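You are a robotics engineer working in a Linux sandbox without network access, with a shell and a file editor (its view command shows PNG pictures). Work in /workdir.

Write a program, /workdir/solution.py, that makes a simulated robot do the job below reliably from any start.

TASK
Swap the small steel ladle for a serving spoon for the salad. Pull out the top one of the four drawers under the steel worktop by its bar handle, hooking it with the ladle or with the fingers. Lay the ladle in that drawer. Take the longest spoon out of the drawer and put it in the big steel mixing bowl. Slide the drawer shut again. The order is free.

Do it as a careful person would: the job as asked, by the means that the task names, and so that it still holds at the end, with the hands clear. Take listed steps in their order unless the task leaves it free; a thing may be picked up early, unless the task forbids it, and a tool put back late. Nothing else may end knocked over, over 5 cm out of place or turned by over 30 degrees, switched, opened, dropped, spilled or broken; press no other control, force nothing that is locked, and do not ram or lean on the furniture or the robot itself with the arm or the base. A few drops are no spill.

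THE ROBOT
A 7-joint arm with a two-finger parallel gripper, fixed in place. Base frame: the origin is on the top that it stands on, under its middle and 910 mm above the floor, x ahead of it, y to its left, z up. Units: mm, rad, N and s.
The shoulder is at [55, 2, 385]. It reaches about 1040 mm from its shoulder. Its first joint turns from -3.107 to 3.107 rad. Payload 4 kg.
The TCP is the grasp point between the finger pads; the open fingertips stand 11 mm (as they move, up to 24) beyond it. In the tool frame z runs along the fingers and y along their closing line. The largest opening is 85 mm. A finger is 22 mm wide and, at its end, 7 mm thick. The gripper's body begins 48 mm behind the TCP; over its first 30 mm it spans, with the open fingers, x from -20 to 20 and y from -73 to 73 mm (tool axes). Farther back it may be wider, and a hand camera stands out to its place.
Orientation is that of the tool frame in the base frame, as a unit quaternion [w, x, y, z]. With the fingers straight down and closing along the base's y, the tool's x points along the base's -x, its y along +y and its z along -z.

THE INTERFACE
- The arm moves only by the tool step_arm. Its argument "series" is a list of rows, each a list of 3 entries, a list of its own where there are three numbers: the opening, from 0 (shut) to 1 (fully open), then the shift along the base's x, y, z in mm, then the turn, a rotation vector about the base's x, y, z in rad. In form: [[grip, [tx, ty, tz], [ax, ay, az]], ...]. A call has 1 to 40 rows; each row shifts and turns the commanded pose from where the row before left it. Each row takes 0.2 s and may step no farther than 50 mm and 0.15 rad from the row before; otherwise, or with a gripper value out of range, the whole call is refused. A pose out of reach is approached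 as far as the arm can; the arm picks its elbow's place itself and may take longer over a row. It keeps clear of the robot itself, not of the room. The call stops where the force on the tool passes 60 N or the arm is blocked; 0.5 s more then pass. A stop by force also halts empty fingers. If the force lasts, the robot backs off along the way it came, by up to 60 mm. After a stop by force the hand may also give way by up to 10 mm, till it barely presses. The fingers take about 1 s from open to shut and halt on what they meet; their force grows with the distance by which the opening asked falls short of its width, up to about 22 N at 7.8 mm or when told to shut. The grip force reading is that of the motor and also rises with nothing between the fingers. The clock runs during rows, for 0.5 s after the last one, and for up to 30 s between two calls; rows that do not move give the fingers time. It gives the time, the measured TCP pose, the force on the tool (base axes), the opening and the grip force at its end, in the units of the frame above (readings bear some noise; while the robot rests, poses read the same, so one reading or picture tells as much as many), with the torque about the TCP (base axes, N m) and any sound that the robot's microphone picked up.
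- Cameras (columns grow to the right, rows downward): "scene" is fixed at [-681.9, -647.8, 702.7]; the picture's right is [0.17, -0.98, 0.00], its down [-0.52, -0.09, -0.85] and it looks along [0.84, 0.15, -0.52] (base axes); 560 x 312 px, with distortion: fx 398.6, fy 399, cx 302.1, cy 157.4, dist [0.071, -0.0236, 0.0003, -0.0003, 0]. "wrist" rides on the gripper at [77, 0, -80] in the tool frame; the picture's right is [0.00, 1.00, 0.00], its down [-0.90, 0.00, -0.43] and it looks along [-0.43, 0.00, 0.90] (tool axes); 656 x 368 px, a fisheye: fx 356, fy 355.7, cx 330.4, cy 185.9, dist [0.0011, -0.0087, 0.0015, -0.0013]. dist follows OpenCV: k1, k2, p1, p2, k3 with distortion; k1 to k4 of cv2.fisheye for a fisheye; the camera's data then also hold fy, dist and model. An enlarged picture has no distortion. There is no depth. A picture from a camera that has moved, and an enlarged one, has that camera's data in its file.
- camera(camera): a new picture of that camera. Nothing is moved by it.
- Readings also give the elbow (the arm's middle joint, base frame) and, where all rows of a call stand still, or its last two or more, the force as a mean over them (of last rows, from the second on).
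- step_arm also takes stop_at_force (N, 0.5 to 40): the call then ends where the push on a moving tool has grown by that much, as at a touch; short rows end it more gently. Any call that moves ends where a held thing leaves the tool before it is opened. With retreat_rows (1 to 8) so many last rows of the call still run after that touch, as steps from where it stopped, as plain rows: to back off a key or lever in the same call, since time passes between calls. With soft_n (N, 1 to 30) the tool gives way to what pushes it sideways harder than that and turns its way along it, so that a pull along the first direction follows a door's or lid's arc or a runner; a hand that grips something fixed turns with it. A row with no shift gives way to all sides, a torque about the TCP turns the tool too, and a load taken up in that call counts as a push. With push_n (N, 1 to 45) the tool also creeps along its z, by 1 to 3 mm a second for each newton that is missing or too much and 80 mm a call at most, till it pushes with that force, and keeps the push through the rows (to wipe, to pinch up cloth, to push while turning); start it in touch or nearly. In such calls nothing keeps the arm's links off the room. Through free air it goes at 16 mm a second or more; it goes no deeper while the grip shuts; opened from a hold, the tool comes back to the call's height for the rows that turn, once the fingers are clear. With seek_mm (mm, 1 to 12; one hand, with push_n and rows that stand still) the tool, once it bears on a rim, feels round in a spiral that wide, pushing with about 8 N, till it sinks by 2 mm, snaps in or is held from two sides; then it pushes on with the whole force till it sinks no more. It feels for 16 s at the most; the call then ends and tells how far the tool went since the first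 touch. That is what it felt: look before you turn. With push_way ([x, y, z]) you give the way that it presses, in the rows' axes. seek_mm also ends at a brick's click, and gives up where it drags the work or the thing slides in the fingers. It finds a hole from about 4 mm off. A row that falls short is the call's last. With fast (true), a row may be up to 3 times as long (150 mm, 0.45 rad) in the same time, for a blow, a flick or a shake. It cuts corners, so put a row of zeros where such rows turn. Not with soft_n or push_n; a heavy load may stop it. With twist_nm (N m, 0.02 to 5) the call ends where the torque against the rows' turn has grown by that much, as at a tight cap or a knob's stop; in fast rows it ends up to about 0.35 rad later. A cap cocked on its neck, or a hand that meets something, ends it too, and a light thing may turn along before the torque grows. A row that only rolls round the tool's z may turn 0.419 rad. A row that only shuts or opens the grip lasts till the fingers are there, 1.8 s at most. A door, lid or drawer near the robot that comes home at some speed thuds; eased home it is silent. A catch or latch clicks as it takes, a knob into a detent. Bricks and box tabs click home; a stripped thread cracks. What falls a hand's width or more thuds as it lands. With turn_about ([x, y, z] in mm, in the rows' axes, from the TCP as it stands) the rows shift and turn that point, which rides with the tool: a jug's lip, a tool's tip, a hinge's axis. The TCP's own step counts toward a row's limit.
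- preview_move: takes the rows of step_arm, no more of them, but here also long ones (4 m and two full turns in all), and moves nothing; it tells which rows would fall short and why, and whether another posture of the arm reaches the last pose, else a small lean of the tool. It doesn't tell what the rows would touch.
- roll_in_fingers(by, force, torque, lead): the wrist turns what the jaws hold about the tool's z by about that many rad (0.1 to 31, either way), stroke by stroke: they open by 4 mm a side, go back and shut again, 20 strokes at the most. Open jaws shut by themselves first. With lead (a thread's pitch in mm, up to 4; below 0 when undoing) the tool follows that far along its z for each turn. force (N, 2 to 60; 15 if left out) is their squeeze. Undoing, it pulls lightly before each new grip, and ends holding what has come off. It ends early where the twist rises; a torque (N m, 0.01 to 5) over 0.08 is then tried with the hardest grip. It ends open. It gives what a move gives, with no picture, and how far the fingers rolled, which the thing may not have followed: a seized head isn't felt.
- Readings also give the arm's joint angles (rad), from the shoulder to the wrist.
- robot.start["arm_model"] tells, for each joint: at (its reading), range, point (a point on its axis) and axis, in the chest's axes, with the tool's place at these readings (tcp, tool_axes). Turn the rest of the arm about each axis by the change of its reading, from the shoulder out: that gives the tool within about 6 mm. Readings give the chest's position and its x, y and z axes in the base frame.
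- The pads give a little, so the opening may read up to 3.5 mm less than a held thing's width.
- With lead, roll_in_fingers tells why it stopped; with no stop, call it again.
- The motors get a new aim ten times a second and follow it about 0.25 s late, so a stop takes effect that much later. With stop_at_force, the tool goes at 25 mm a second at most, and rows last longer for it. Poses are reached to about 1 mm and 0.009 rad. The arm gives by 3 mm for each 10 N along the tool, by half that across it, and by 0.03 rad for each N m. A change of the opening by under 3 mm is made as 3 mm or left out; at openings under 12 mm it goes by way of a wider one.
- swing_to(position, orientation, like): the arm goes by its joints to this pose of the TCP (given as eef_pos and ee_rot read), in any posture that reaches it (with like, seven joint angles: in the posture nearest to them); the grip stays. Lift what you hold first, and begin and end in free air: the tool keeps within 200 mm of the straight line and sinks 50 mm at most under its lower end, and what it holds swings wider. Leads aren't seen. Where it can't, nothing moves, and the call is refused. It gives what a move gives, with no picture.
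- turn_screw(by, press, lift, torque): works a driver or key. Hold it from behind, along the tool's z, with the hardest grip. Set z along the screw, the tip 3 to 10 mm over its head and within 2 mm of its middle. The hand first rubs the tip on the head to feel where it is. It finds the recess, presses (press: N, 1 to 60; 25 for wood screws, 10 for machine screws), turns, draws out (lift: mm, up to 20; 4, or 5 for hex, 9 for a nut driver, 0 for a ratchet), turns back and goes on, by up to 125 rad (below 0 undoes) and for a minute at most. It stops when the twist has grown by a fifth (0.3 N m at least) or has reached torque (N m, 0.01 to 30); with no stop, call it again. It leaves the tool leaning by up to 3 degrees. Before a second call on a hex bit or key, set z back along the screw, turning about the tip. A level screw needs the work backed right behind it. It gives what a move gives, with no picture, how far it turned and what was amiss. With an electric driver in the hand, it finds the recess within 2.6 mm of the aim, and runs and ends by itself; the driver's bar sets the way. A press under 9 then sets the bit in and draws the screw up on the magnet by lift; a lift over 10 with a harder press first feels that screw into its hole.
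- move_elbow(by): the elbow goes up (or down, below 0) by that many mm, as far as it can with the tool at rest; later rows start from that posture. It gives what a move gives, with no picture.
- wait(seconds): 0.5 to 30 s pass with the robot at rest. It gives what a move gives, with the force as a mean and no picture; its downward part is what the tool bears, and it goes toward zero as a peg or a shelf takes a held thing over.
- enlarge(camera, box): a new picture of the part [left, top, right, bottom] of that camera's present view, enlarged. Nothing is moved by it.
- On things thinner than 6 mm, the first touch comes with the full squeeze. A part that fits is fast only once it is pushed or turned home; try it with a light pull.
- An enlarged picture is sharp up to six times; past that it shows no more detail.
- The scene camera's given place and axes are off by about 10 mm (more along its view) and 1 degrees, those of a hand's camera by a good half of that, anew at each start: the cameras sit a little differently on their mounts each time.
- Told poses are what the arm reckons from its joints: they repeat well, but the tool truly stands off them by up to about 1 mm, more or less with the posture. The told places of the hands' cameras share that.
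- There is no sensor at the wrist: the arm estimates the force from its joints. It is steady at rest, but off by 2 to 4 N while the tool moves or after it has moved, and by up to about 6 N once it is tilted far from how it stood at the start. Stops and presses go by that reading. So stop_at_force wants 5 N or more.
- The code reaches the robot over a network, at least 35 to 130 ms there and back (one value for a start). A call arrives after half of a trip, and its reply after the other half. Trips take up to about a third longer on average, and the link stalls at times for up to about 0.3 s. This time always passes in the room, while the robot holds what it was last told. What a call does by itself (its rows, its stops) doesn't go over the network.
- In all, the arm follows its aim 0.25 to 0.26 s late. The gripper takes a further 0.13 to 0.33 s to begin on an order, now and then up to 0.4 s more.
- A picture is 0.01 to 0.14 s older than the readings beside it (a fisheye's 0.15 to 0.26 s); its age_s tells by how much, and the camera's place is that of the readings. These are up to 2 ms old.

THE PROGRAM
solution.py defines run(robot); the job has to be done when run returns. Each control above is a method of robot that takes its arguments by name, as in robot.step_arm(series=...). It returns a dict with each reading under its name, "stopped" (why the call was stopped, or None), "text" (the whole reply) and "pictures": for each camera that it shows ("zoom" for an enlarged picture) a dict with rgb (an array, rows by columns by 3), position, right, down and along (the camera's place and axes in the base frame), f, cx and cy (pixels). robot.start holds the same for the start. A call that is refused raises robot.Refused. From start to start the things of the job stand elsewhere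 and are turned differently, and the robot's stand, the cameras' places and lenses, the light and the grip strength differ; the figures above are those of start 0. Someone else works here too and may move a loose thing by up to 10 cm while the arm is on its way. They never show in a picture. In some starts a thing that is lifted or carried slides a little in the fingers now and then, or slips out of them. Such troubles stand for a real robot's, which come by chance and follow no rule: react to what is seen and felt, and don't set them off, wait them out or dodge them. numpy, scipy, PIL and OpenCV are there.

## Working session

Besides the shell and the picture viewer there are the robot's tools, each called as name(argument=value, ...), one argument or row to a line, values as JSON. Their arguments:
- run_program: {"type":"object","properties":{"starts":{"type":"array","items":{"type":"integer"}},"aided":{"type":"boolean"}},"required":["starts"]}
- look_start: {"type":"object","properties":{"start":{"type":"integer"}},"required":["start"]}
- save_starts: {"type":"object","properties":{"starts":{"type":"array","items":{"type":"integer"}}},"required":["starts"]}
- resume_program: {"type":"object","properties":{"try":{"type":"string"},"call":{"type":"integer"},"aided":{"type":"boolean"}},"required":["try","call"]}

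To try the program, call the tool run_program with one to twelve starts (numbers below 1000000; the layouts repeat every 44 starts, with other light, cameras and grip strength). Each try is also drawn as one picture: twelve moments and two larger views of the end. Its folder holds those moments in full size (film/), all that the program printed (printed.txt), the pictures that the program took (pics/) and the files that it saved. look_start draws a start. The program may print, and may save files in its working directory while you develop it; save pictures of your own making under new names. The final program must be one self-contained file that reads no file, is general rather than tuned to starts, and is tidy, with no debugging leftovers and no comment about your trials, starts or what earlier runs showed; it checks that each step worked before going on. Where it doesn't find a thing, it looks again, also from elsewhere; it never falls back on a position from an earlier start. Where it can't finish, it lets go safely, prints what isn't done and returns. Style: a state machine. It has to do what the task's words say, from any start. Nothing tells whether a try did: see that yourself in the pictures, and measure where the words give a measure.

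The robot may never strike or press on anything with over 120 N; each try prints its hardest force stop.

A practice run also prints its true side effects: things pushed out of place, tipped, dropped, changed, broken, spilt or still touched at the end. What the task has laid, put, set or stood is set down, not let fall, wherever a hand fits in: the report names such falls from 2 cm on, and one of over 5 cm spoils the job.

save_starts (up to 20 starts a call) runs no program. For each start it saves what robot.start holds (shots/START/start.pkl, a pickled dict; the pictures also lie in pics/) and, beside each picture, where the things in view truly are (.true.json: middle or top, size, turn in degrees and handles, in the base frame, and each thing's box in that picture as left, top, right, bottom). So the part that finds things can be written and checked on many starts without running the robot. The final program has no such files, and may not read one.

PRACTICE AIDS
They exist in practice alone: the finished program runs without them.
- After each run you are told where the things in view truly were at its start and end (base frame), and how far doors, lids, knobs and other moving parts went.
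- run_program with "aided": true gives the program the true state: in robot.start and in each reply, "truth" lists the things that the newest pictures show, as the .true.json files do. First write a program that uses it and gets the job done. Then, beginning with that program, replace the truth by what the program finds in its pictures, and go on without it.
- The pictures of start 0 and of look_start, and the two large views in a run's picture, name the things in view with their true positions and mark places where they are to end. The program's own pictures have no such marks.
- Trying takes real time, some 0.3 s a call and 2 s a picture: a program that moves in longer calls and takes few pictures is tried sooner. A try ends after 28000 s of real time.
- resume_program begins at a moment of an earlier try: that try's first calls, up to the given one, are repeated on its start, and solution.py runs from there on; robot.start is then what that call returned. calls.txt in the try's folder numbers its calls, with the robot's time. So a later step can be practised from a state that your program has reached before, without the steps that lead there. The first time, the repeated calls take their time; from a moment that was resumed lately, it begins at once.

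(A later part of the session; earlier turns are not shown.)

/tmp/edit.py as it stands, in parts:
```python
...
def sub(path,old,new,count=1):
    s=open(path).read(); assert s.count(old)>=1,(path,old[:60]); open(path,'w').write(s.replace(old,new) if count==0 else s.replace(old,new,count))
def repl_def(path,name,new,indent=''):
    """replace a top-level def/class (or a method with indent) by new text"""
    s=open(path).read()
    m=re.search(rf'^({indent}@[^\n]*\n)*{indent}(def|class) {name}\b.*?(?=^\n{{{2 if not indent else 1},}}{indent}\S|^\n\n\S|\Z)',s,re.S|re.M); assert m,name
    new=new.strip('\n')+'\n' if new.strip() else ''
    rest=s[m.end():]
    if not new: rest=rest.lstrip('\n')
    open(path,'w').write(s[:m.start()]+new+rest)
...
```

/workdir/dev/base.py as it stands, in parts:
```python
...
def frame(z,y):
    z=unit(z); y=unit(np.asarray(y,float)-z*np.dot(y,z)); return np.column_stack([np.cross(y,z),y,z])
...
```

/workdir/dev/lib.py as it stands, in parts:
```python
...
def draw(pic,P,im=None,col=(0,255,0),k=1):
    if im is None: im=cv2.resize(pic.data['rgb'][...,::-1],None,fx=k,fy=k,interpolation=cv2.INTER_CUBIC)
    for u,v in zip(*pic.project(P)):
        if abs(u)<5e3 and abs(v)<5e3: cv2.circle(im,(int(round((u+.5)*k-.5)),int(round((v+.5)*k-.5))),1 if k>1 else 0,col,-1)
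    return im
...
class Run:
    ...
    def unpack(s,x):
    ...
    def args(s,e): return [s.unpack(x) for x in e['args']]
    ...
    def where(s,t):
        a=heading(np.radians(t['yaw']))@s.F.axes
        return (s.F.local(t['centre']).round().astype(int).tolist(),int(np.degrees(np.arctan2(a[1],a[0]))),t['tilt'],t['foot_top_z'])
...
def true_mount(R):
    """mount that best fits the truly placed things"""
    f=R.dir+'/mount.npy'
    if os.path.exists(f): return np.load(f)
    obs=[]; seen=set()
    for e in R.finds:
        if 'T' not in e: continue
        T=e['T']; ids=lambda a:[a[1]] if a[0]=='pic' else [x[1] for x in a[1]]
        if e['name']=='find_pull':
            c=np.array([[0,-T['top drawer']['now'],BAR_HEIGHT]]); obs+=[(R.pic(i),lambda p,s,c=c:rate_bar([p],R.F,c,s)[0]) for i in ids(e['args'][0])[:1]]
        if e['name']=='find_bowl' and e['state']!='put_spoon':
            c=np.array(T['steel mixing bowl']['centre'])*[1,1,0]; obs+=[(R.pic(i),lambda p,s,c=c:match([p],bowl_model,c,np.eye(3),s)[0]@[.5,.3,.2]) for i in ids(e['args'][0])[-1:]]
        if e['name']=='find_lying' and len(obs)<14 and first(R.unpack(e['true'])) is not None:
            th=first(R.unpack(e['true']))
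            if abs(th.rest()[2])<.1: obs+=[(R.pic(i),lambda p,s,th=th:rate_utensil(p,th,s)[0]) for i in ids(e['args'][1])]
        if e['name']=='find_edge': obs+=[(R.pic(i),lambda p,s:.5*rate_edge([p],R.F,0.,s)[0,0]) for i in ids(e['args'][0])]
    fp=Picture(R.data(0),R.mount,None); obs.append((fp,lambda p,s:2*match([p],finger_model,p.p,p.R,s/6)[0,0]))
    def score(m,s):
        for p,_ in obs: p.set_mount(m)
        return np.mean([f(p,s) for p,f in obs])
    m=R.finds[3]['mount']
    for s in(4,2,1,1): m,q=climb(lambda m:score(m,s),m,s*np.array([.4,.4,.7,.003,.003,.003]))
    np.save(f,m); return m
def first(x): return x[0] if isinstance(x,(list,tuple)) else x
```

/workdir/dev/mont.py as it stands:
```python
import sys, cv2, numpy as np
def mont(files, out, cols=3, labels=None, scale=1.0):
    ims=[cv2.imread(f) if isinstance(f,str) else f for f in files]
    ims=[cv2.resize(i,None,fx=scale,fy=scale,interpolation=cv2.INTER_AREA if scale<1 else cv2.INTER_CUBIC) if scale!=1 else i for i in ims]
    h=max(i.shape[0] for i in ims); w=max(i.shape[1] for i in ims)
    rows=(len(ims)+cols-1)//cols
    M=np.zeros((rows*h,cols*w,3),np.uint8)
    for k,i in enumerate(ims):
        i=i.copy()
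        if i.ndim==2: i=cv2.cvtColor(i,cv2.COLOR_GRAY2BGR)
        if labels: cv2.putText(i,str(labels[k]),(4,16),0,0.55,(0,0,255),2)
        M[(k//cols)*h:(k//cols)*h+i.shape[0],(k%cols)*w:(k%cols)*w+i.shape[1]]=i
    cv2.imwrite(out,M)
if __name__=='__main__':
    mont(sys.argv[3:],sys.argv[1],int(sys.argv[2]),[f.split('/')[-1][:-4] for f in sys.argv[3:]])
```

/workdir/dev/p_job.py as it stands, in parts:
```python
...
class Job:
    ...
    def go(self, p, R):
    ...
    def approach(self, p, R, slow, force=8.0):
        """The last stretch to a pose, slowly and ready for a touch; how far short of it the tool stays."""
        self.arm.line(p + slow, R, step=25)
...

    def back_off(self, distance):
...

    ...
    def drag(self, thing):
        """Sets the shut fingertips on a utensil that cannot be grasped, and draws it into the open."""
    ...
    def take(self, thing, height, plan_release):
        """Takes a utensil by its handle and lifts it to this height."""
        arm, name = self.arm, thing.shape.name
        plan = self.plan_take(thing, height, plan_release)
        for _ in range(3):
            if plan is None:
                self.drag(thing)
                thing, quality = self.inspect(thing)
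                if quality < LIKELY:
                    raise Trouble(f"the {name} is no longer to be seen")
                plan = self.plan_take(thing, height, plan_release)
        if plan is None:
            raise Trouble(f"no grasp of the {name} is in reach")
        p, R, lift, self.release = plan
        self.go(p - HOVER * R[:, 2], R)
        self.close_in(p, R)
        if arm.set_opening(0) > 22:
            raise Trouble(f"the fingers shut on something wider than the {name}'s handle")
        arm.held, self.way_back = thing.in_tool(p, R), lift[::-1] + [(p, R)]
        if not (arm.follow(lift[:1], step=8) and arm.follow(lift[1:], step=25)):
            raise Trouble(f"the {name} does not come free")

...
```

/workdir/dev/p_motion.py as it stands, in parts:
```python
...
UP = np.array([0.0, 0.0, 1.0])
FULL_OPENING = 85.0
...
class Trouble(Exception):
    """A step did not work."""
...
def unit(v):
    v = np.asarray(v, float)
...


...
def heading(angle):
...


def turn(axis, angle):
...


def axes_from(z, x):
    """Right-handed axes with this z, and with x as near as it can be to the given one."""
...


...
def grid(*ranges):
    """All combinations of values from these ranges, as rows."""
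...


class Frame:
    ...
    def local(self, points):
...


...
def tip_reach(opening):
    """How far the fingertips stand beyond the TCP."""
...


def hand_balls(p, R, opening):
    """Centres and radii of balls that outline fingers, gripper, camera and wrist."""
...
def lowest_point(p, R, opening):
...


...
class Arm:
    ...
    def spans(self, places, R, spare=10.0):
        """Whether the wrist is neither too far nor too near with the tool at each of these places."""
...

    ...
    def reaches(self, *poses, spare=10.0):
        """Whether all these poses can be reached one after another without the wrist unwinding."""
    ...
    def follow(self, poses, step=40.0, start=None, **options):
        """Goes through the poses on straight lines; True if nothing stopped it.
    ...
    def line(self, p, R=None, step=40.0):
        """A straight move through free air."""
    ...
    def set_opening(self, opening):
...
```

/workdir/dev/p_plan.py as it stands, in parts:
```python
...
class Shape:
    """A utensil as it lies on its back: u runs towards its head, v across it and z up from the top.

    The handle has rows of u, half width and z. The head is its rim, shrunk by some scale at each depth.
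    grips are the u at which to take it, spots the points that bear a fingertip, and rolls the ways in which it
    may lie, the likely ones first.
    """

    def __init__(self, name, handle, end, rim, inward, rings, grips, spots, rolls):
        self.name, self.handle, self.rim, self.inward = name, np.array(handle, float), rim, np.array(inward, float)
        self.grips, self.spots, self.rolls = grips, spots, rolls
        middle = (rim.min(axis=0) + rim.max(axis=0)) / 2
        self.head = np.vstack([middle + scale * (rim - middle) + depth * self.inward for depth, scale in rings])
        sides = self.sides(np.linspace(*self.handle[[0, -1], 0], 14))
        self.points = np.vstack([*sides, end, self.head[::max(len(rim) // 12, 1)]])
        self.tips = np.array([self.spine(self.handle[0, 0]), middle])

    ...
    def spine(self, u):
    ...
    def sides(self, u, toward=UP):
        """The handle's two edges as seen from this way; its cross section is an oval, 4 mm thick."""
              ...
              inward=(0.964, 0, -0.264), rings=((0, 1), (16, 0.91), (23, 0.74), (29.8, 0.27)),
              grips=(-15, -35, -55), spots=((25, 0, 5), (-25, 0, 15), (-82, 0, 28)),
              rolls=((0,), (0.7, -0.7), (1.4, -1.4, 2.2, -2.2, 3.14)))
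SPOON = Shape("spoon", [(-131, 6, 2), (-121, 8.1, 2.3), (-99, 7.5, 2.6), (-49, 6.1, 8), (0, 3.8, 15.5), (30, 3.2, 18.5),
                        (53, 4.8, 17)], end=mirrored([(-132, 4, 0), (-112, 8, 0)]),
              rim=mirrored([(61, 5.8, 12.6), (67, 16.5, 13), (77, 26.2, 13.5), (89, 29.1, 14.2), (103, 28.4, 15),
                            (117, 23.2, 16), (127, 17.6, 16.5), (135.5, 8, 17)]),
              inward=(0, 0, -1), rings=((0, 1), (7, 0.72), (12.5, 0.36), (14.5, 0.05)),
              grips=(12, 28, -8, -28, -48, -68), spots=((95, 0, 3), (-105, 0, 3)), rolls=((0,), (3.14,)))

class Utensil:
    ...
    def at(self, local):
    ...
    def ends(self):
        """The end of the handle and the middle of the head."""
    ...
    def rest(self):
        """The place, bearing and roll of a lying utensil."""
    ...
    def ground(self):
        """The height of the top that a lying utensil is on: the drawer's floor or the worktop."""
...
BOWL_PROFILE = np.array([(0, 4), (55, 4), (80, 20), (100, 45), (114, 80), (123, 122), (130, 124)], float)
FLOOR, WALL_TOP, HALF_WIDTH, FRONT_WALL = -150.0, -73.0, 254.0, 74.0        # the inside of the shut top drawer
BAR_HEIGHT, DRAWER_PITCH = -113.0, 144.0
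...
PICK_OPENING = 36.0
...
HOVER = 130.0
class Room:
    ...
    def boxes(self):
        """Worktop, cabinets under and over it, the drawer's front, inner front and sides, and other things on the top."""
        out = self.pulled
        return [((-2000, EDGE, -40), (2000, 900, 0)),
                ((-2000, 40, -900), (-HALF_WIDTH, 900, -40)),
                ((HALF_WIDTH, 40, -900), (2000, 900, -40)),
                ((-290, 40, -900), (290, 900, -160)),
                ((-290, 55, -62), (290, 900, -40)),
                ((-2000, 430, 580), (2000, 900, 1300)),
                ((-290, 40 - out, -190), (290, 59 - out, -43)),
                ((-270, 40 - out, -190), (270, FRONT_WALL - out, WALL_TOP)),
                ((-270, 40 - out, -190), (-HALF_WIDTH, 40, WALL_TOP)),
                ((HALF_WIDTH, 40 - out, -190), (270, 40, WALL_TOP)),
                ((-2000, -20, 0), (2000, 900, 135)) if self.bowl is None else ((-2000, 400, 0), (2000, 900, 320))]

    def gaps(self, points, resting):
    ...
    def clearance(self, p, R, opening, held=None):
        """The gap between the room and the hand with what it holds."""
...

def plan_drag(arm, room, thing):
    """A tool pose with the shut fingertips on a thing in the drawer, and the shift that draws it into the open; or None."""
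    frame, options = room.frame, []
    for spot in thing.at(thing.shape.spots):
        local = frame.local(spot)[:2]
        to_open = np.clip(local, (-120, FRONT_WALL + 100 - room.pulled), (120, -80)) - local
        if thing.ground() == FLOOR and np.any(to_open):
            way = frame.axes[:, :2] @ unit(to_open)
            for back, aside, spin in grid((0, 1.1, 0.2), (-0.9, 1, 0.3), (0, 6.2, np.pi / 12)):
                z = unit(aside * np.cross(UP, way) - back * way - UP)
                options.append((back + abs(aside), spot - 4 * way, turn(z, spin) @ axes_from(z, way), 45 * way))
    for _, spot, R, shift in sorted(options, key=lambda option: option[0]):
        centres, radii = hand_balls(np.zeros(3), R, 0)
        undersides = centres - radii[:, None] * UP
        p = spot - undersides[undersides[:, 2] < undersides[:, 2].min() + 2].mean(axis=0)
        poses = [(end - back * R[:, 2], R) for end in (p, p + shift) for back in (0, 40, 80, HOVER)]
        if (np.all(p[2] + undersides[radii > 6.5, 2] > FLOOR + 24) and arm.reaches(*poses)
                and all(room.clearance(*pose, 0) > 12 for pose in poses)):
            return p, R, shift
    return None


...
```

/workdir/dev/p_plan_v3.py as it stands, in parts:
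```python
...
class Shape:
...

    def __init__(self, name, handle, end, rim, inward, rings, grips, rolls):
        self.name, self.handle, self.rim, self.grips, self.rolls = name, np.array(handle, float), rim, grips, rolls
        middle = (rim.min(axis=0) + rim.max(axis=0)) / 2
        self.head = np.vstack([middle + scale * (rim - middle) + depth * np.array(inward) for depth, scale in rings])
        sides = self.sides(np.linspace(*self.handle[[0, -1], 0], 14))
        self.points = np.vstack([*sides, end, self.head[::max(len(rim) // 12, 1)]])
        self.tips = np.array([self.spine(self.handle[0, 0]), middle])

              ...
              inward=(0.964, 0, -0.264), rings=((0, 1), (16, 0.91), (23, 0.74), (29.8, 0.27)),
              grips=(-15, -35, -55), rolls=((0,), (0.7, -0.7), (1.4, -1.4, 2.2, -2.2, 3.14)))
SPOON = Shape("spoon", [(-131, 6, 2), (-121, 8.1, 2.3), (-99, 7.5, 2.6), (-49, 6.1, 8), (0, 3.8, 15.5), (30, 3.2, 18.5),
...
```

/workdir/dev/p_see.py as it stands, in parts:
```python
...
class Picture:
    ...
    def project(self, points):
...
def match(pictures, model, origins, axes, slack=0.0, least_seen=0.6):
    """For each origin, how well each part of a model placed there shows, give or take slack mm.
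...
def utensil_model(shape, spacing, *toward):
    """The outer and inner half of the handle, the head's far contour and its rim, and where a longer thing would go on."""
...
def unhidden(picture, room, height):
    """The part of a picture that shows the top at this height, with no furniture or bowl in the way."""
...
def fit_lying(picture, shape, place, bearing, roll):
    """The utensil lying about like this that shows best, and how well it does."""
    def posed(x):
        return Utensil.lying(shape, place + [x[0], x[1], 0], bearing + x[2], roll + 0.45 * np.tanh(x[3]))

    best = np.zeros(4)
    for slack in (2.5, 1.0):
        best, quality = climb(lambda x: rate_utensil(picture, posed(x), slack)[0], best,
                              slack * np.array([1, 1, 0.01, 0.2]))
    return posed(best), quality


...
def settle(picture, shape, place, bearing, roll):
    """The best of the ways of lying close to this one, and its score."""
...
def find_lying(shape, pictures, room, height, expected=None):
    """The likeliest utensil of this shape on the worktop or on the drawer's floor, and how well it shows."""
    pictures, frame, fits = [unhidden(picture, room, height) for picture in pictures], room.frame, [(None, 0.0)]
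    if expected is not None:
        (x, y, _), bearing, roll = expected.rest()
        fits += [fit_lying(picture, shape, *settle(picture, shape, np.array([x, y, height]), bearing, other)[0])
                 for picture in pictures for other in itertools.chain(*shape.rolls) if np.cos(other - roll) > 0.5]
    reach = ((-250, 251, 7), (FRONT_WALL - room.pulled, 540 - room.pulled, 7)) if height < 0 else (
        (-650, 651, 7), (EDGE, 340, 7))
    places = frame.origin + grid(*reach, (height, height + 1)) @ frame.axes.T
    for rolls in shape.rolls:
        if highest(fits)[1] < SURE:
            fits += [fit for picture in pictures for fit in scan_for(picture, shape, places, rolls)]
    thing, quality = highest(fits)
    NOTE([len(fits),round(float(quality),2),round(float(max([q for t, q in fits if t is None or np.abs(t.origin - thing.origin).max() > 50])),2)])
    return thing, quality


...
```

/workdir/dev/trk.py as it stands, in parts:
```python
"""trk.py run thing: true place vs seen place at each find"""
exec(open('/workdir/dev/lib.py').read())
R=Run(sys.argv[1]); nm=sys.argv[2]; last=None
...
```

```bash
cd /workdir; export OMP_NUM_THREADS=1; python3 dev/sp.py 024_start161 take_spoon | head -50; python3 dev/trk.py 024_start161 spoon; echo; python3 dev/trk.py 024_start137 spoon;  python3 dev/sp.py 024_start137 take_spoon | grep -E "saf" | head -20
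```

```text
64 swing_to {position=[693.89,-342.08,283.92],orientation=[0.02,0.93,-0.33,0.13],like=[-0.49,0.91,0.01,0.86,-0,1.12,-0.19]} -> t135.5 [694,-341.6,283.7] F[1.2,0.1,0.5] o85.3
65 swing_to {position=[632.47,-120.11,389.65],orientation=[0.01,0.98,-0.15,0.14],like=[-0.2,0.47,0.01,1.33,-0,1.05,-0.09]} -> t137.7 [632.1,-119.9,389.6] F[1.3,-1.6,0.8] o85.3
66 swing_to {position=[471.58,34.18,425.22],orientation=[-0.01,0.99,0.04,0.16],like=[0.08,0.03,0,1.81,-0,0.98,0]} -> t139.8 [471,34.7,425.5] F[0.7,-0.9,1.3] o85.3
68 enlarge pic 11
69 swing_to {position=[474.23,-17.93,369.38],orientation=[-0.11,0.97,-0.19,0.13],like=[-0.22,0.12,0,1.92,-0.31,0.87,-0]} -> t145.3 [474.4,-18.4,368.9] F[-0.5,-1.8,1.9] o85.3
71 enlarge pic 12
72 swing_to {position=[497.5,-275.63,209.88],orientation=[0.04,0.95,-0.27,0.15],like=[-0.56,0.55,0,1.9,0,0.39,-0]} -> t151.2 [497.1,-275.7,209.4] F[0.1,-1.8,2.7] o85.3
74 enlarge pic 13
75 swing_to {position=[613.22,-290.77,211.23],orientation=[0.04,0.96,-0.23,0.15],like=[-0.48,0.73,0.01,1.5,-0.02,0.59,0.02]} -> t154.4 [613.2,-291,210.4] F[-0.3,-0.6,2.9] o85.3
76 swing_to {position=[714.02,-282.36,209.88],orientation=[0.03,0.97,-0.2,0.15],like=[-0.41,0.91,0,1.11,0,0.8,-0]} -> t156.2 [714.9,-282.3,209.8] F[1,-2.1,0.7] o85.3
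78 enlarge pic 14
79 swing_to {position=[785.16,-263.39,86.39],orientation=[-0.19,0.87,-0.44,0.13],like=[-0.5,1.29,0,0.73,-0.49,0.91,-0.17]} -> t162.5 [785.1,-262.9,85.8] F[-0.1,0,2.1] o85.3
81 enlarge pic 15
82 swing_to {position=[798.19,-214.92,-6.41],orientation=[0.18,0.72,0.65,0.16],like=[-0.32,1.31,0,1.06,-0.34,0.31,2.08]} -> t171.8 [798.6,-215,-5.7] F[1.4,-0.4,2.1] o85.3
83 {n=1,d=[0,0,0],g=0.42} -> t173.4 [798.3,-214.8,-6.4] F[1.8,-0.5,2.3] o36.0
84 {n=5,d=[33,-4,-62],g=0.42} -> t175.0 [830.7,-218,-68.2] F[-0.2,-1.9,3] o36.0
85 {saf=8,n=14,d=[27,-3,-51],g=0.42} -> t178.4 [857.1,-221.6,-118.7] F[1.7,-0.4,1.1] o36.0
86 {n=1,d=[0,0,0],g=0.32} -> t179.6 [857.1,-221.7,-118.8] F[1.7,-0.5,0.9] o27.2
87 {n=3,d=[0,0,0],g=0.32} -> t180.8 [857,-221.7,-118.9] F[1.3,-0.9,1.6] o27.2
88 {saf=8,n=3,d=[1,0,-1],g=0.32} -> t181.9 [858.2,-221.9,-119.8] F[0.5,-1.7,3] o27.2
89 {n=1,d=[0,0,0],g=0.24} -> t183.1 [858.3,-222,-119.7] F[0.6,-1.7,3] o20.0
90 {n=3,d=[-0,0,-0],g=0.24} -> t184.3 [858.3,-222,-119.7] F[0.6,-1.7,3] o20.0
91 {saf=8,n=3,d=[1,0,-1],g=0.24} -> t185.5 [859.3,-221.7,-121.3] F[-0.2,-2.5,3] o20.0
92 {n=1,d=[0,0,0],g=0.0} -> t186.9 [859.4,-221.6,-121.2] F[0.4,-1.6,2.5] o8.0
93 {n=7,d=[-1,0,35],g=0.0} -> t188.9 [858.7,-221,-86.1] F[0.8,-1.3,0.2] o8.0
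94 {n=15,d=[0,-41,256],g=0.0} -> t190.8 [858.1,-261.7,21] F[-0.5,0.1,3.6] o0.0 [stopped in row 7=the held thing left the tool; the commanded pose is now the measured one]
95 {n=6,d=[-42,24,76],g=0.0} -> t192.6 [815.9,-237,96.6] F[-0.2,1.2,3.5] o0.0
96 {n=1,d=[0,0,0],g=1.0} -> t194.6 [816,-237.2,96.9] F[-0.1,1.3,3.4] o85.3
97 swing_to {position=[699.03,-134.16,258.39],orientation=[0.08,0.76,0.64,0.11],like=[-0.18,0.76,0.14,1.25,-0.24,0.89,1.8]} -> t197.0 [698.5,-133.9,258.6] F[1.8,-1.6,1.9] o85.3
98 swing_to {position=[514.72,-9.53,425.39],orientation=[-0.11,0.73,0.67,0.12],like=[-0.23,0.36,0,1.4,-0.31,1.44,1.76]} -> t199.4 [514.6,-8.9,425.5] F[2.7,-0.9,1.3] o85.3
100 enlarge pic 16
101 swing_to {position=[495.07,-73.39,352.79],orientation=[-0.2,0.83,0.47,0.21],like=[-0.55,0.44,0,1.64,-0.59,1.29,1.81]} -> t206.1 [494.5,-73.7,352.5] F[-0.8,0.5,1.8] o85.3
103 enlarge pic 17
104 swing_to {position=[505.91,-337.19,209.88],orientation=[-0.06,0.9,0.4,0.14],like=[-0.82,0.79,0,1.38,-0.37,1.03,1.85]} -> t212.3 [505.9,-337.2,209.8] F[-0.4,-2.5,2.2] o85.3
106 enlarge pic 18
107 swing_to {position=[620.51,-352.99,210.77],orientation=[-0.06,0.92,0.36,0.15],like=[-0.71,0.98,-0.01,0.96,-0.33,1.18,1.57]} -> t216.3 [620.2,-352.5,210.9] F[-0.3,-1.4,1.3] o85.3
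108 swing_to {position=[719.61,-330.37,209.88],orientation=[-0.05,0.94,0.31,0.15],like=[-0.59,1.18,0,0.53,-0.3,1.34,1.28]} -> t218.1 [719.4,-330.6,209.8] F[0.7,-0.9,2.2] o85.3
110 enlarge pic 19
111 swing_to {position=[786.15,-283.42,85.79],orientation=[-0.12,0.95,0.14,0.27],like=[-0.58,1.34,0,0.68,-0.67,0.97,1.22]} -> t223.8 [786,-283.3,86.5] F[-1.7,-1.6,2.5] o85.3
113 enlarge pic 20
114 {n=6,d=[-43,-27,74],g=1.0} -> t230.9 [743.2,-310.6,160.5] F[-1.8,-1.2,0.9] o85.3
115 {n=1,d=[0,0,0],g=1.0} -> t231.7 [743.2,-310.6,160.1] F[-1.8,-1.2,0.9] o85.3
116 swing_to {position=[666.09,-128.29,332.38],orientation=[-0.1,0.94,0.27,0.2],like=[-0.41,0.66,-0,1.26,-0.47,1.08,1.15]} -> t234.1 [665.7,-128.3,332.6] F[-0.6,-2.1,0] o85.3
117 swing_to {position=[486.09,4.17,425.42],orientation=[-0.06,0.91,0.38,0.15],like=[-0.18,0.14,0,1.69,-0.28,1.14,1.05]} -> t236.9 [486,3.4,425.6] F[0.8,-0.1,1.7] o85.3
119 enlarge pic 21
120 swing_to {position=[475.01,-49.58,360.08],orientation=[-0.17,0.96,0.15,0.18],like=[-0.47,0.23,0,1.88,-0.58,1.01,1.09]} -> t241.8 [475,-49.5,359.5] F[0.8,-1.2,2.7] o85.3
122 enlarge pic 22
123 swing_to {position=[495.63,-323.93,209.88],orientation=[-0.04,0.96,0.24,0.15],like=[-0.81,0.69,0,1.58,-0.42,0.82,1.58]} -> t249.9 [496,-323.3,209.6] F[0.4,0.2,0.8] o85.3
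125 enlarge pic 23
126 swing_to {position=[623.17,-347.8,213.45],orientation=[-0.05,0.95,0.28,0.16],like=[-0.7,0.94,-0,1.06,-0.36,1.08,1.43]} -> t253.5 [623,-347.5,213.8] F[-0.3,-1.2,3.2] o85.3
12 call 78 ([218, -79, -139], -97, 0) 0.74 [[-3.0, 1.0], [0.0, 1.0]]
18 call 110 ([233, -114, -139], -95, 179) 0.73 [[-2.0, 5.0], [-5.0, 5.0]]

12 call 76 ([-14, 46, -139], 18, 0) 0.57 [[-1.0, -0.0], [-2.0, 2.0]]
14 call 90 ([-17, 24, -139], 27, 3) 0.73 [[6.0, 3.0], [-1.0, 15.0]]
15 call 102 ([-17, 24, -139], 27, 0) 0.65 [[3.0, 6.0], [-4.0, 17.0]]
16 call 113 ([-16, 24, -139], 27, 0) 0.66 [[2.0, 5.0], [-4.0, 16.0]]
23 call 145 ([-14, 24, -139], 27, 3) 0.72 [[5.0, 0.0], [-2.0, 12.0]]
24 call 156 ([-13, 24, -139], 27, 3) 0.72 [[5.0, -0.0], [-2.0, 12.0]]
25 call 167 ([-12, 24, -139], 27, 3) 0.72 [[5.0, -1.0], [-2.0, 12.0]]
32 call 200 ([-11, 24, -139], 27, 3) 0.71 [[4.0, -0.0], [-2.0, 12.0]]
33 call 211 ([-10, 25, -139], 27, 3) 0.72 [[5.0, -2.0], [-3.0, 11.0]]
34 call 222 ([-9, 25, -139], 27, 3) 0.75 [[3.0, -2.0], [-3.0, 9.0]]
41 call 255 ([-8, 24, -139], 29, 3) 0.72 [[3.0, -1.0], [-3.0, 10.0]]
42 call 266 ([-6, 24, -139], 29, 3) 0.72 [[5.0, -1.0], [-2.0, 11.0]]
43 call 277 ([-6, 24, -139], 29, 0) 0.73 [[5.0, -0.0], [-2.0, 12.0]]
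50 call 310 ([-5, 24, -139], 29, 3) 0.75 [[4.0, -1.0], [-3.0, 11.0]]
51 call 321 ([-5, 24, -139], 29, 0) 0.72 [[3.0, 1.0], [-2.0, 10.0]]
52 call 332 ([-4, 24, -139], 29, 0) 0.75 [[3.0, -1.0], [-3.0, 9.0]]
83 {saf=6,n=11,d=[0,15,-40],g=0.0} -> t166.7 [589,-107.3,-121] F[-2.4,-0.3,0.1] o0.0 ["stopped in row 10=touch"]
84 {saf=15,n=14,d=[-0,-45,-1],g=0.0} -> t170.1 [588.9,-152.2,-121.1] F[-0.4,-1.6,1.6] o0.0
95 {saf=6,n=11,d=[-0,9,-43],g=0.0} -> t189.7 [595.5,-137.5,-119.7] F[-0.8,-1.1,0.6] o0.0 ["stopped in row 10=touch"]
96 {saf=15,n=14,d=[-0,-45,-1],g=0.0} -> t193.1 [594.8,-181.7,-121.1] F[0.8,1,-0.9] o0.0
106 {saf=6,n=11,d=[1,9,-43],g=0.0} -> t211.5 [593.1,-134.4,-120.1] F[0.4,1.2,1.2] o0.0 ["stopped in row 10=touch"]
107 {saf=15,n=14,d=[-0,-45,-1],g=0.0} -> t214.8 [592.7,-178.6,-120.9] F[-0.6,-0.7,0.2] o0.0
138 {saf=6,n=11,d=[0,9,-43],g=0.0} -> t273.2 [597.7,-140,-119.8] F[0.1,-2.2,0.7] o0.0 ["stopped in row 10=touch"]
139 {saf=15,n=14,d=[-0,-45,-1],g=0.0} -> t276.5 [597,-184.3,-121.7] F[-0.4,-2.4,-1.7] o0.0
149 {saf=6,n=11,d=[1,9,-42],g=0.0} -> t295.8 [597.7,-139.9,-119.9] F[-1.4,0.7,0.2] o0.0 ["stopped in row 10=touch"]
150 {saf=15,n=14,d=[-0,-45,-1],g=0.0} -> t299.2 [596.9,-184.4,-121.6] F[-0.1,0.6,-0.1] o0.0
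160 {saf=6,n=11,d=[-0,9,-43],g=0.0} -> t318.6 [598.8,-139.4,-120.1] F[-0.1,-1,-0.3] o0.0 ["stopped in row 11=touch"]
161 {saf=15,n=14,d=[-0,-45,-1],g=0.0} -> t321.9 [598.9,-184,-121.3] F[0,-0.5,-1.9] o0.0
193 {saf=6,n=11,d=[-0,9,-43],g=0.0} -> t380.5 [598.6,-140.6,-120] F[1.1,-0.3,0.3] o0.0 ["stopped in row 10=touch"]
194 {saf=15,n=14,d=[-0,-45,-1],g=0.0} -> t383.8 [598.7,-185.4,-121] F[-0.5,-0.4,0.2] o0.0
204 {saf=6,n=12,d=[0,10,-44],g=0.0} -> t403.2 [599,-139.5,-120] F[-0.4,-0.4,3.1] o0.0 ["stopped in row 11=touch"]
205 {saf=15,n=14,d=[-0,-45,-1],g=0.0} -> t406.5 [598.5,-183.9,-121.3] F[0.9,-0.9,1.4] o0.0
215 {saf=6,n=11,d=[0,9,-43],g=0.0} -> t425.9 [601.1,-140.6,-119.8] F[0.7,-0.6,1] o0.0 ["stopped in row 10=touch"]
216 {saf=15,n=14,d=[-0,-45,-1],g=0.0} -> t429.2 [600.8,-184.8,-121] F[-1.2,-0.3,-0.9] o0.0
248 {saf=6,n=11,d=[-0,9,-43],g=0.0} -> t488.5 [602.5,-139.7,-120] F[-2,-0.7,1.2] o0.0 ["stopped in row 10=touch"]
249 {saf=15,n=14,d=[-0,-45,-1],g=0.0} -> t491.9 [602.1,-184,-121.4] F[-0.5,-0.4,-0.8] o0.0
```

```bash
cd /workdir; export OMP_NUM_THREADS=1; cat > /tmp/g.py <<'E'
exec(open('/workdir/dev/lib.py').read())
def why(arm,room,thing,us):
    shape,(place,bearing,_)=thing.shape,thing.rest(); way=heading(bearing); C=collections.Counter(); best=[]
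    for pitch,roll,cs in itertools.product(np.arange(-60,61,4),np.arange(-60,61,4),(1,-1)):
        R=axes_from(turn(way,np.radians(roll))@turn(np.cross(UP,way),np.radians(pitch))@-UP,way*cs)
        for u in us:
            p=thing.at(shape.spine(float(u)))-12*R[:,2]
            if not arm.spans(p,R,4): C['span']+=1; continue
            if not arm.reaches((p,R),spare=4): C['joints']+=1; continue
            lowest=min(lowest_point(p,R,o) for o in(20,8)); p=p+R[:,2]*(place[2]+1.5-lowest)/R[2,2]
            deepest=max(np.dot(thing.at(s[0])-p,R[:,2]) for s in shape.sides(np.array([float(u)])))
            if deepest>=tip_reach(8)-3: C['deep']+=1; continue
            c=room.clearance(p,R,PICK_OPENING)
            if c<=2: C['clear']+=1; continue
            if not arm.reaches((p-HOVER*R[:,2],R),(p,R),(p+50*UP,R),spare=4): C['hover']+=1; continue
            gap=min(room.clearance(p-b*R[:,2],R,PICK_OPENING) for b in(0,40,80,HOVER))
            C['ok']+=1; best.append((abs(pitch)+2.2*abs(roll),pitch,roll,cs,u,round(gap,1),round(tip_reach(8)-deepest,1),arm.reaches((p-HOVER*R[:,2],R),(p,R),(p+50*UP,R))))
    print(C); [print('  ',b) for b in sorted(best)[:6]]
for r,i in(('024_start161',18),('024_start137',14),('024_start137',12)):
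    R=Run(r); e=R.finds[i]; room=R.unpack(e['args'][2]); print(r,room.pulled,room.frame.local(R.arm.shoulder))
    for k in('got','true'):
        t=first(R.unpack(e[k])); print(k,room.frame.local(t.ends()).round().tolist()); why(R.arm,room,t,(28,12,-8,-28,-48,-68,-90,-110))
E
timeout 550 python3 /tmp/g.py
```

```text
024_start161 454.9788153059434 [-588.57049512  119.42472526  384.9       ]
got [[244.0, 23.0, -148.0], [221.0, -205.0, -135.0]]
Counter({'span': 13802, 'joints': 802, 'deep': 649, 'clear': 93, 'ok': 19, 'hover': 11})
   (np.float64(87.2), np.int64(8), np.int64(36), 1, 12, 2.1, np.float64(5.5), False)
   (np.float64(92.0), np.int64(4), np.int64(40), 1, 12, 2.8, np.float64(5.1), True)
   (np.float64(92.0), np.int64(4), np.int64(40), 1, 28, 3.1, np.float64(7.4), True)
   (np.float64(96.0), np.int64(8), np.int64(40), 1, 12, 3.5, np.float64(4.6), True)
   (np.float64(96.0), np.int64(8), np.int64(40), 1, 28, 3.7, np.float64(6.9), True)
   (np.float64(100.0), np.int64(12), np.int64(40), 1, 12, 3.6, np.float64(4.2), True)
true [[246.0, 19.0, -150.0], [226.0, -210.0, -138.0]]
Counter({'span': 13978, 'joints': 722, 'deep': 676})
024_start137 418.3423925608061 [-639.76713529  115.6844178   385.        ]
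got [[-127.0, -36.0, -150.0], [69.0, 84.0, -138.0]]
Counter({'span': 6776, 'deep': 5225, 'joints': 3375})
true [[-132.0, -38.0, -148.0], [70.0, 69.0, -135.0]]
Counter({'span': 6594, 'deep': 3902, 'joints': 3415, 'clear': 1360, 'ok': 99, 'hover': 6})
   (np.float64(32.8), np.int64(-24), np.int64(4), -1, -48, -9.5, np.float64(3.2), True)
   (np.float64(40.0), np.int64(-40), np.int64(0), -1, -28, -12.1, np.float64(5.3), True)
   (np.float64(44.0), np.int64(-44), np.int64(0), -1, -28, -6.5, np.float64(4.9), True)
   (np.float64(44.8), np.int64(-36), np.int64(4), -1, -28, -8.6, np.float64(5.2), True)
   (np.float64(48.0), np.int64(-48), np.int64(0), -1, -28, -0.1, np.float64(4.5), True)
   (np.float64(48.0), np.int64(-48), np.int64(0), -1, -8, -2.2, np.float64(9.0), True)
024_start137 418.3423925608061 [-639.76713529  115.6844178   385.        ]
got [[-138.0, 2.0, -141.0], [78.0, 80.0, -143.0]]
Counter({'span': 6456, 'deep': 5299, 'joints': 3469, 'clear': 152})
true [[-137.0, 2.0, -148.0], [79.0, 78.0, -135.0]]
Counter({'span': 6430, 'deep': 4191, 'joints': 3455, 'clear': 1300})
```

```bash
cd /workdir; export OMP_NUM_THREADS=1; cat > /tmp/g.py <<'E'
exec(open('/workdir/dev/lib.py').read())
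fs=[];lb=[]
for r,ids in(('024_start137',(12,14)),('024_start133',(12,15))):
    R=Run(r)
    for i in ids:
        e=R.finds[i]; k=e['args'][1][1][-1][1]; fs.append(R.files[k]); lb.append(f'{r}:{i}')
    T=R.finds[ids[-1]]['T']
    for n,t in T.items():
        if 'centre' in t and -160<t['centre'][2]<-100 and 'yaw' in t: print(r,n,R.where(t)[:2],np.round(t['size']))
mont(fs,'/workdir/dev/m.png',4,labels=lb,scale=.5)
E
timeout 550 python3 /tmp/g.py; python3 dev/trk.py 024_start133 spoon
```

```text
024_start137 soup spoon ([-82, -155, -140], 92) [177.  45.  18.]
024_start137 fork ([-146, -147, -139], 90) [195.  25.  22.]
024_start137 honey dipper ([110, -147, -138], 92) [140.  24.  24.]
024_start137 serving spoon ([-17, 24, -139], 27) [268.  57.  21.]
024_start133 soup spoon ([-82, -154, -140], 91) [177.  45.  18.]
024_start133 fork ([-146, -146, -139], 89) [195.  25.  22.]
024_start133 honey dipper ([110, -146, -138], 91) [140.  24.  24.]
024_start133 serving spoon ([-34, 31, -139], -170) [268.  57.  21.]
12 call 75 ([-34, 31, -139], -170, 0) 0.55 [[-1.0, 5.0], [-1.0, 6.0]]
14 call 89 ([-34, 31, -139], -170, 3) 0.72 [[-2.0, 4.0], [-3.0, 9.0]]
15 call 100 ([-34, 31, -139], -170, 2) 0.75 [[-2.0, 4.0], [-2.0, 8.0]]
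16 call 111 ([-34, 31, -139], -170, 0) 0.77 [[-1.0, 5.0], [-2.0, 10.0]]
23 call 142 ([-33, -5, -138], -167, 17) 0.76 [[0.0, -0.0], [-1.0, 6.0]]
```

View /workdir/dev/m.png

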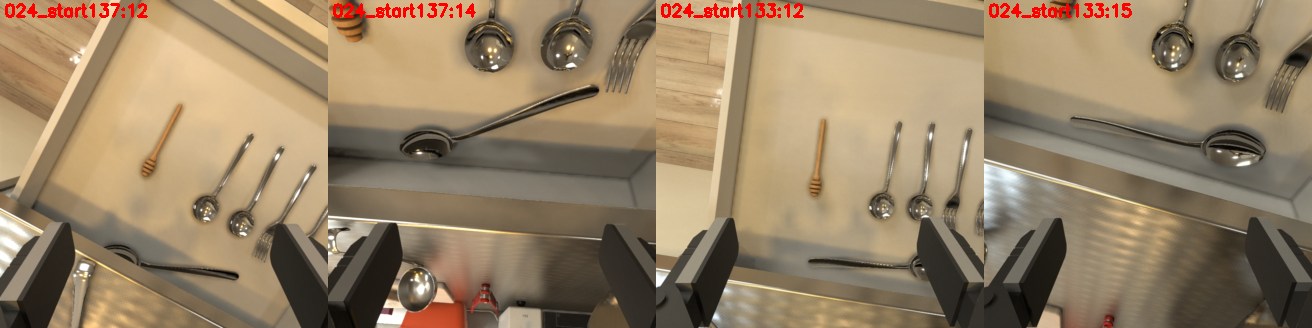

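```bash
cd /workdir; export OMP_NUM_THREADS=1; cat > /tmp/g.py <<'E'
exec(open('/workdir/dev/lib.py').read())
ims=[]
def hcrop(p,th,lab,over=True):
    u,v=p.project(th.ends()[1:]); k=5; o=utensil_model(th.shape,3,*np.round(unit(p.eye-th.origin)@th.axes,1))
    im=draw(p,th.at(o.points) if over else np.zeros((0,3)),k=k); im=cv2.copyMakeBorder(im,300,300,300,300,0); x,y=int(u[0]*k)+300,int(v[0]*k)+300
    im=im[y-220:y+220,x-260:x+260].copy(); im=cv2.resize(im,None,fx=.75,fy=.75,interpolation=cv2.INTER_AREA); cv2.putText(im,lab,(5,20),0,.5,(0,0,255),2); return im
for r,i in(('024_start137',15),('024_start133',15),('024_start161',20)):
    R=Run(r); e=R.finds[i] if R.finds[i]['name']=='find_lying' else R.finds[18]; R.mount=e['mount']; A=R.args(e); tr=first(R.unpack(e['true'])); p=A[1][0]; q=unhidden(p,A[2],A[3])
    pl,b,ro=tr.rest(); row=[]
    for roll in(0,3.14):
        g,s=fit_lying(q,SPOON,*settle(q,SPOON,pl,b,roll)[0])
        parts=match([q],functools.partial(utensil_model,SPOON,7.),g.origin,g.axes,1.)[0]
        print(r,roll,round(s,2),parts.round(2),round(g.rest()[2],2),((g.ends()-tr.ends())@R.F.axes).round().tolist(),(unit(p.eye-g.origin)@R.F.axes).round(2))
        row.append(hcrop(p,g,f'{r} {roll} {s:.2f}'))
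    ims.append(np.hstack([hcrop(p,g,'',False)]+row))
cv2.imwrite('/workdir/dev/m.png',np.vstack(ims))
E
timeout 550 python3 /tmp/g.py
```

```text
024_start137 0 0.74 [ 0.79  0.74  0.74  0.67 -0.22] 0.13 [[5.0, -0.0, 1.0], [-1.0, 11.0, -0.0]] [-0.03 -0.74  0.67]
024_start137 3.14 0.64 [ 0.62  0.61  0.69  0.72 -0.23] -3.05 [[4.0, 7.0, -1.0], [-2.0, 18.0, -3.0]] [-0.03 -0.77  0.63]
024_start133 0 0.78 [0.9  0.78 0.79 0.71 0.04] 0.02 [[-0.0, 2.0, -0.0], [-1.0, 6.0, 0.0]] [ 0.04 -0.53  0.85]
024_start133 3.14 0.74 [0.82 0.72 0.72 0.88 0.04] 3.09 [[-2.0, 4.0, -2.0], [-3.0, 8.0, -3.0]] [ 0.05 -0.55  0.83]
024_start161 0 0.11 [0.   0.   0.48 0.36 0.  ] 0.13 [[15.0, -2.0, 3.0], [-8.0, 1.0, 3.0]] [-0.61 -0.13  0.78]
024_start161 3.14 0.18 [0.   0.   0.48 0.93 0.  ] -3.1 [[10.0, -1.0, 0.0], [-7.0, 1.0, 0.0]] [-0.62 -0.14  0.78]
```

View /workdir/dev/m.png

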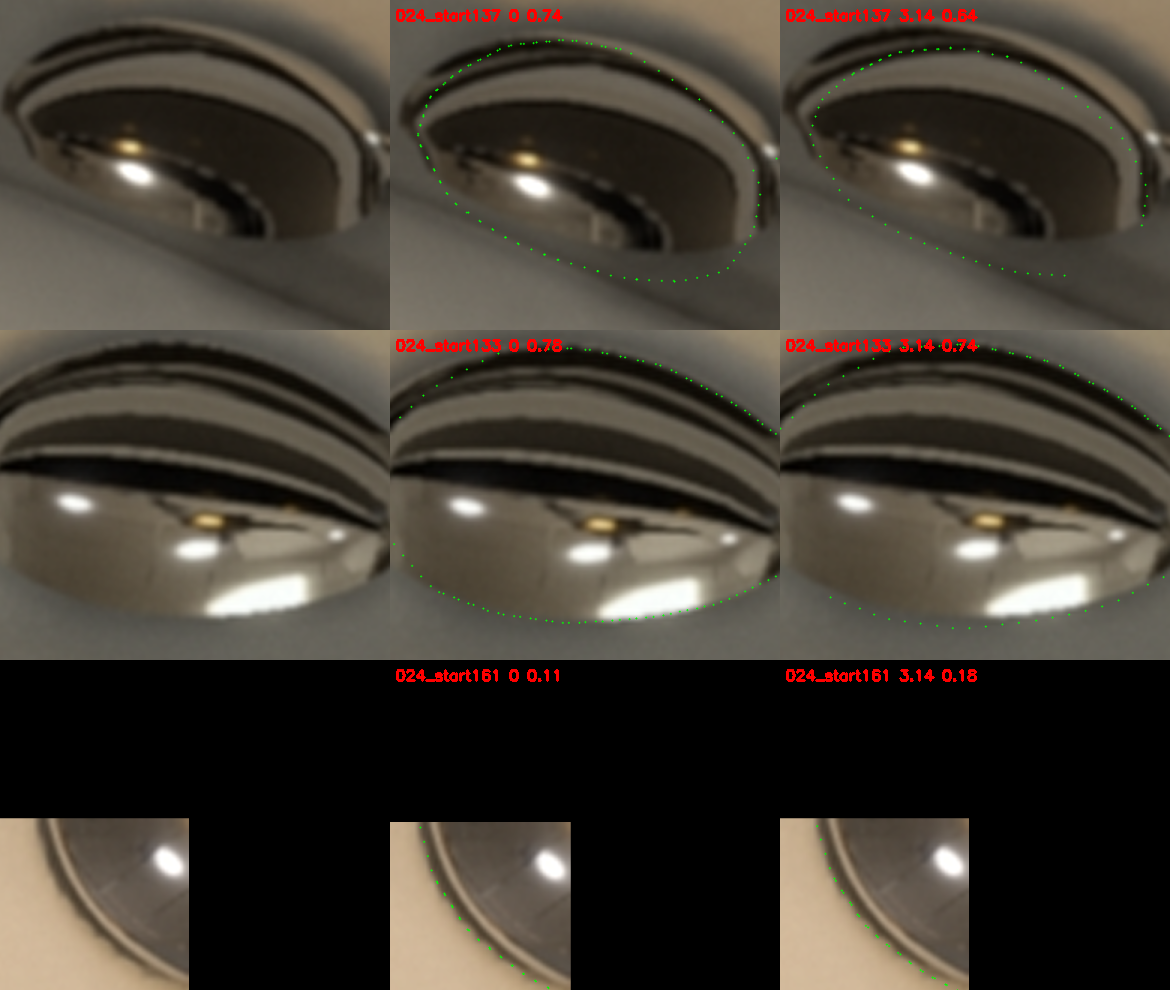

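```bash
cd /workdir/dev; cat edit.py; cat > /tmp/e.py <<'E'
exec(open('/workdir/dev/edit.py').read())
sub(S,"""                 for picture in pictures for other in itertools.chain(*shape.rolls) if np.cos(other - roll) > 0.5]
    reach = ((-250, 251, 7), (FRONT_WALL - room.pulled, 540 - room.pulled, 7))""","""                 for picture in pictures for roll in itertools.chain(*shape.rolls)]
    reach = ((-250, 251, 7), (FRONT_WALL - room.pulled, BACK_WALL - room.pulled, 7))""")
sub(S,"(x, y, _), bearing, roll = expected.rest()","(x, y, _), bearing, _ = expected.rest()")
sub(S,"np.array([x, y, height]), bearing, other)[0])","np.array([x, y, height]), bearing, roll)[0])")
sub(S,'''"""The utensil lying about like this that shows best, and how well it does."""''','''"""The utensil lying about like this that shows best, and how well it does; one that is rolled over counts less."""''')
sub(S,"    return posed(best), quality\n","    return posed(best), quality - 0.015 * abs(roll)\n")
sub(P,"FLOOR, WALL_TOP, HALF_WIDTH, FRONT_WALL = -150.0, -73.0, 254.0, 74.0        # the inside of the shut top drawer",
      "FLOOR, WALL_TOP, HALF_WIDTH, FRONT_WALL, BACK_WALL = -150.0, -73.0, 254.0, 74.0, 540.0      # inside the shut top drawer")
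sub(P,"""                ((HALF_WIDTH, 40 - out, -190), (270, 40, WALL_TOP)),
""","""                ((HALF_WIDTH, 40 - out, -190), (270, 40, WALL_TOP)),
                ((-270, BACK_WALL - out, -190), (270, 900, WALL_TOP)),
""")
sub(P,"the drawer's front, inner front and sides, and other things on the top.","the drawer's front and walls, and other things on the top.")
sub(P,"""    grips are the u at which to take it, spots the points that bear a fingertip, and rolls the ways in which it
    may lie, the likely ones first.""","""    grips are the u at which to take it and rolls the ways in which it may lie, the likely ones first.""")
sub(P,"rings, grips, spots, rolls):","rings, grips, rolls):")
sub(P,"self.grips, self.spots, self.rolls = grips, spots, rolls","self.grips, self.rolls = grips, rolls")
sub(P,"""grips=(-15, -35, -55), spots=((25, 0, 5), (-25, 0, 15), (-82, 0, 28)),
              rolls=""","""grips=(-15, -35, -55), rolls=""")
sub(P," spots=((95, 0, 3), (-105, 0, 3)),","")
repl_def(P,'plan_drag','''def plan_rake(arm, room, thing):
    """A tool pose with the shut fingertips behind a handle in the drawer, and the shift that rakes it into the open; or None."""
    frame, options, (place, bearing, _) = room.frame, [], thing.rest()
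    local = frame.local(place)[:2]
    to_open = frame.axes[:, :2] @ (np.clip(local, (-120, FRONT_WALL + 100 - room.pulled), (120, -80)) - local)
    way = heading(bearing + np.pi / 2)
    if thing.ground() != FLOOR or abs(np.dot(way, to_open)) < 10:
        return None
    way *= np.sign(np.dot(way, to_open))
    for u, (back, aside, spin) in itertools.product((12.0, -30.0, -70.0, -110.0),
                                                    grid((0, 1.3, 0.2), (-0.9, 1, 0.3), (0, 6.2, np.pi / 12))):
        z = unit(aside * np.cross(UP, way) - back * way - UP)
        options.append((back + abs(aside) + abs(u) / 60, thing.at(thing.shape.spine(u)), turn(z, spin) @ axes_from(z, way)))
    for _, spot, R in sorted(options, key=lambda option: option[0]):
        p = spot - 24 * way / np.hypot(*R[:, :2].T @ way) - tip_reach(0) * R[:, 2]
        p = p + R[:, 2] * (max(spot[2] - 10, FLOOR + 1.5) - lowest_point(p, R, 0)) / R[2, 2]
        poses = [(end - back * R[:, 2], R) for end in (p, p + 55 * way) for back in (0, 40, 80, HOVER)]
        centres, radii = hand_balls(p, R, 0)
        if (np.all((centres[:, 2] - radii)[radii > 6.5] > FLOOR + 24) and arm.reaches(*poses)
                and all(room.clearance(*pose, 0) > 10 for pose in poses)):
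            return p, R, 55 * way
    return None
''',0)
repl_def(J,'drag','''    def rake(self, thing):
        """Sets the shut fingertips behind a utensil that cannot be grasped, and draws it into the open."""
        arm, plan = self.arm, plan_rake(self.arm, self.room, thing)
        if plan is None:
            raise Trouble(f"the {thing.shape.name} is out of reach")
        p, R, shift = plan
        arm.set_opening(0)
        self.go(p - HOVER * R[:, 2], R)
        if self.approach(p, R, -50 * R[:, 2], force=6) > 10:
            raise Trouble("the fingers met something on their way down")
        arm.follow([(arm.p + shift, R)], step=4, stop_at_force=12)
        arm.line(arm.p + 5 * UP - 25 * R[:, 2])
        self.back_off(90)
        arm.set_opening(FULL_OPENING)
''',4)
sub(J,"self.drag(thing)","self.rake(thing)")
E
python3 /tmp/e.py; sed -i 's/plan_drag/plan_rake/g' fake.py; grep -n "def plan_rake" -A3 p_plan.py; grep -n "def rake" -B2 -A3 p_job.py; export OMP_NUM_THREADS=1; timeout 500 python3 fake.py "[1,5]"
```

```text
import re
def sub(path,old,new,count=1):
    s=open(path).read(); assert s.count(old)>=1,(path,old[:60]); open(path,'w').write(s.replace(old,new) if count==0 else s.replace(old,new,count))
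def repl_def(path,name,new,indent=''):
    """replace a top-level def/class (or a method with indent) by new text"""
    s=open(path).read()
    m=re.search(rf'^({indent}@[^\n]*\n)*{indent}(def|class) {name}\b.*?(?=^\n{{{2 if not indent else 1},}}{indent}\S|^\n\n\S|\Z)',s,re.S|re.M); assert m,name
    new=new.strip('\n')+'\n' if new.strip() else ''
    rest=s[m.end():]
    if not new: rest=rest.lstrip('\n')
    open(path,'w').write(s[:m.start()]+new+rest)
S,P,J,M=(f'/workdir/dev/p_{n}.py' for n in('see','plan','job','motion'))Traceback (most recent call last):
  File "/tmp/e.py", line 23, in <module>
    repl_def(P,'plan_drag','''def plan_rake(arm, room, thing):
    ~~~~~~~~^^^^^^^^^^^^^^^^^^^^^^^^^^^^^^^^^^^^^^^^^^^^^^^^^^
        """A tool pose with the shut fingertips behind a handle in the drawer, and the shift that rakes it into the open; or None."""
        ^^^^^^^^^^^^^^^^^^^^^^^^^^^^^^^^^^^^^^^^^^^^^^^^^^^^^^^^^^^^^^^^^^^^^^^^^^^^^^^^^^^^^^^^^^^^^^^^^^^^^^^^^^^^^^^^^^^^^^^^^^^^^
    ...<19 lines>...
        return None
        ^^^^^^^^^^^
    ''',0)
    ^^^^^^
  File "<string>", line 7, in repl_def
AssertionError: plan_drag
Traceback (most recent call last):
  File "/workdir/dev/fake.py", line 27, in <module>
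    _pd=plan_rake
        ^^^^^^^^^
NameError: name 'plan_rake' is not defined. Did you mean: 'plan_lay'?
```

```bash
cd /workdir/dev; python3 - <<'E'
s=open('/tmp/e.py').read()
s="exec(open('/workdir/dev/edit.py').read())\n"+s[s.index("repl_def(P,'plan_drag'"):].replace("''',0)","''')").replace("''',4)","''','    ')")
exec(s)
E
grep -n "def plan_rake" -A3 p_plan.py; grep -n "def rake" -B2 -A3 p_job.py; export OMP_NUM_THREADS=1; timeout 500 python3 fake.py "[1,5]"
```

```text
339:def plan_rake(arm, room, thing):
340-    """A tool pose with the shut fingertips behind a handle in the drawer, and the shift that rakes it into the open; or None."""
341-    frame, options, (place, bearing, _) = room.frame, [], thing.rest()
342-    local = frame.local(place)[:2]
219-        return None
220-
221:    def rake(self, thing):
222-        """Sets the shut fingertips behind a utensil that cannot be grasped, and draws it into the open."""
223-        arm, plan = self.arm, plan_rake(self.arm, self.room, thing)
224-        if plan is None:
1 ['TAKE_SPOON: the spoon is out of reach', 'Not done: the longest spoon is not in the bowl.'] [] 1284 35
5 ['Done.'] [('drag', [-129.0, 20.0, -124.0], [0.0, 0.6, -0.8], [0.4, -0.7, -0.6]), ('drag', [-77.0, -4.0, -123.0], [0.0, 0.4, -0.9], [0.6, -0.7, -0.3])] 1126 14
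```

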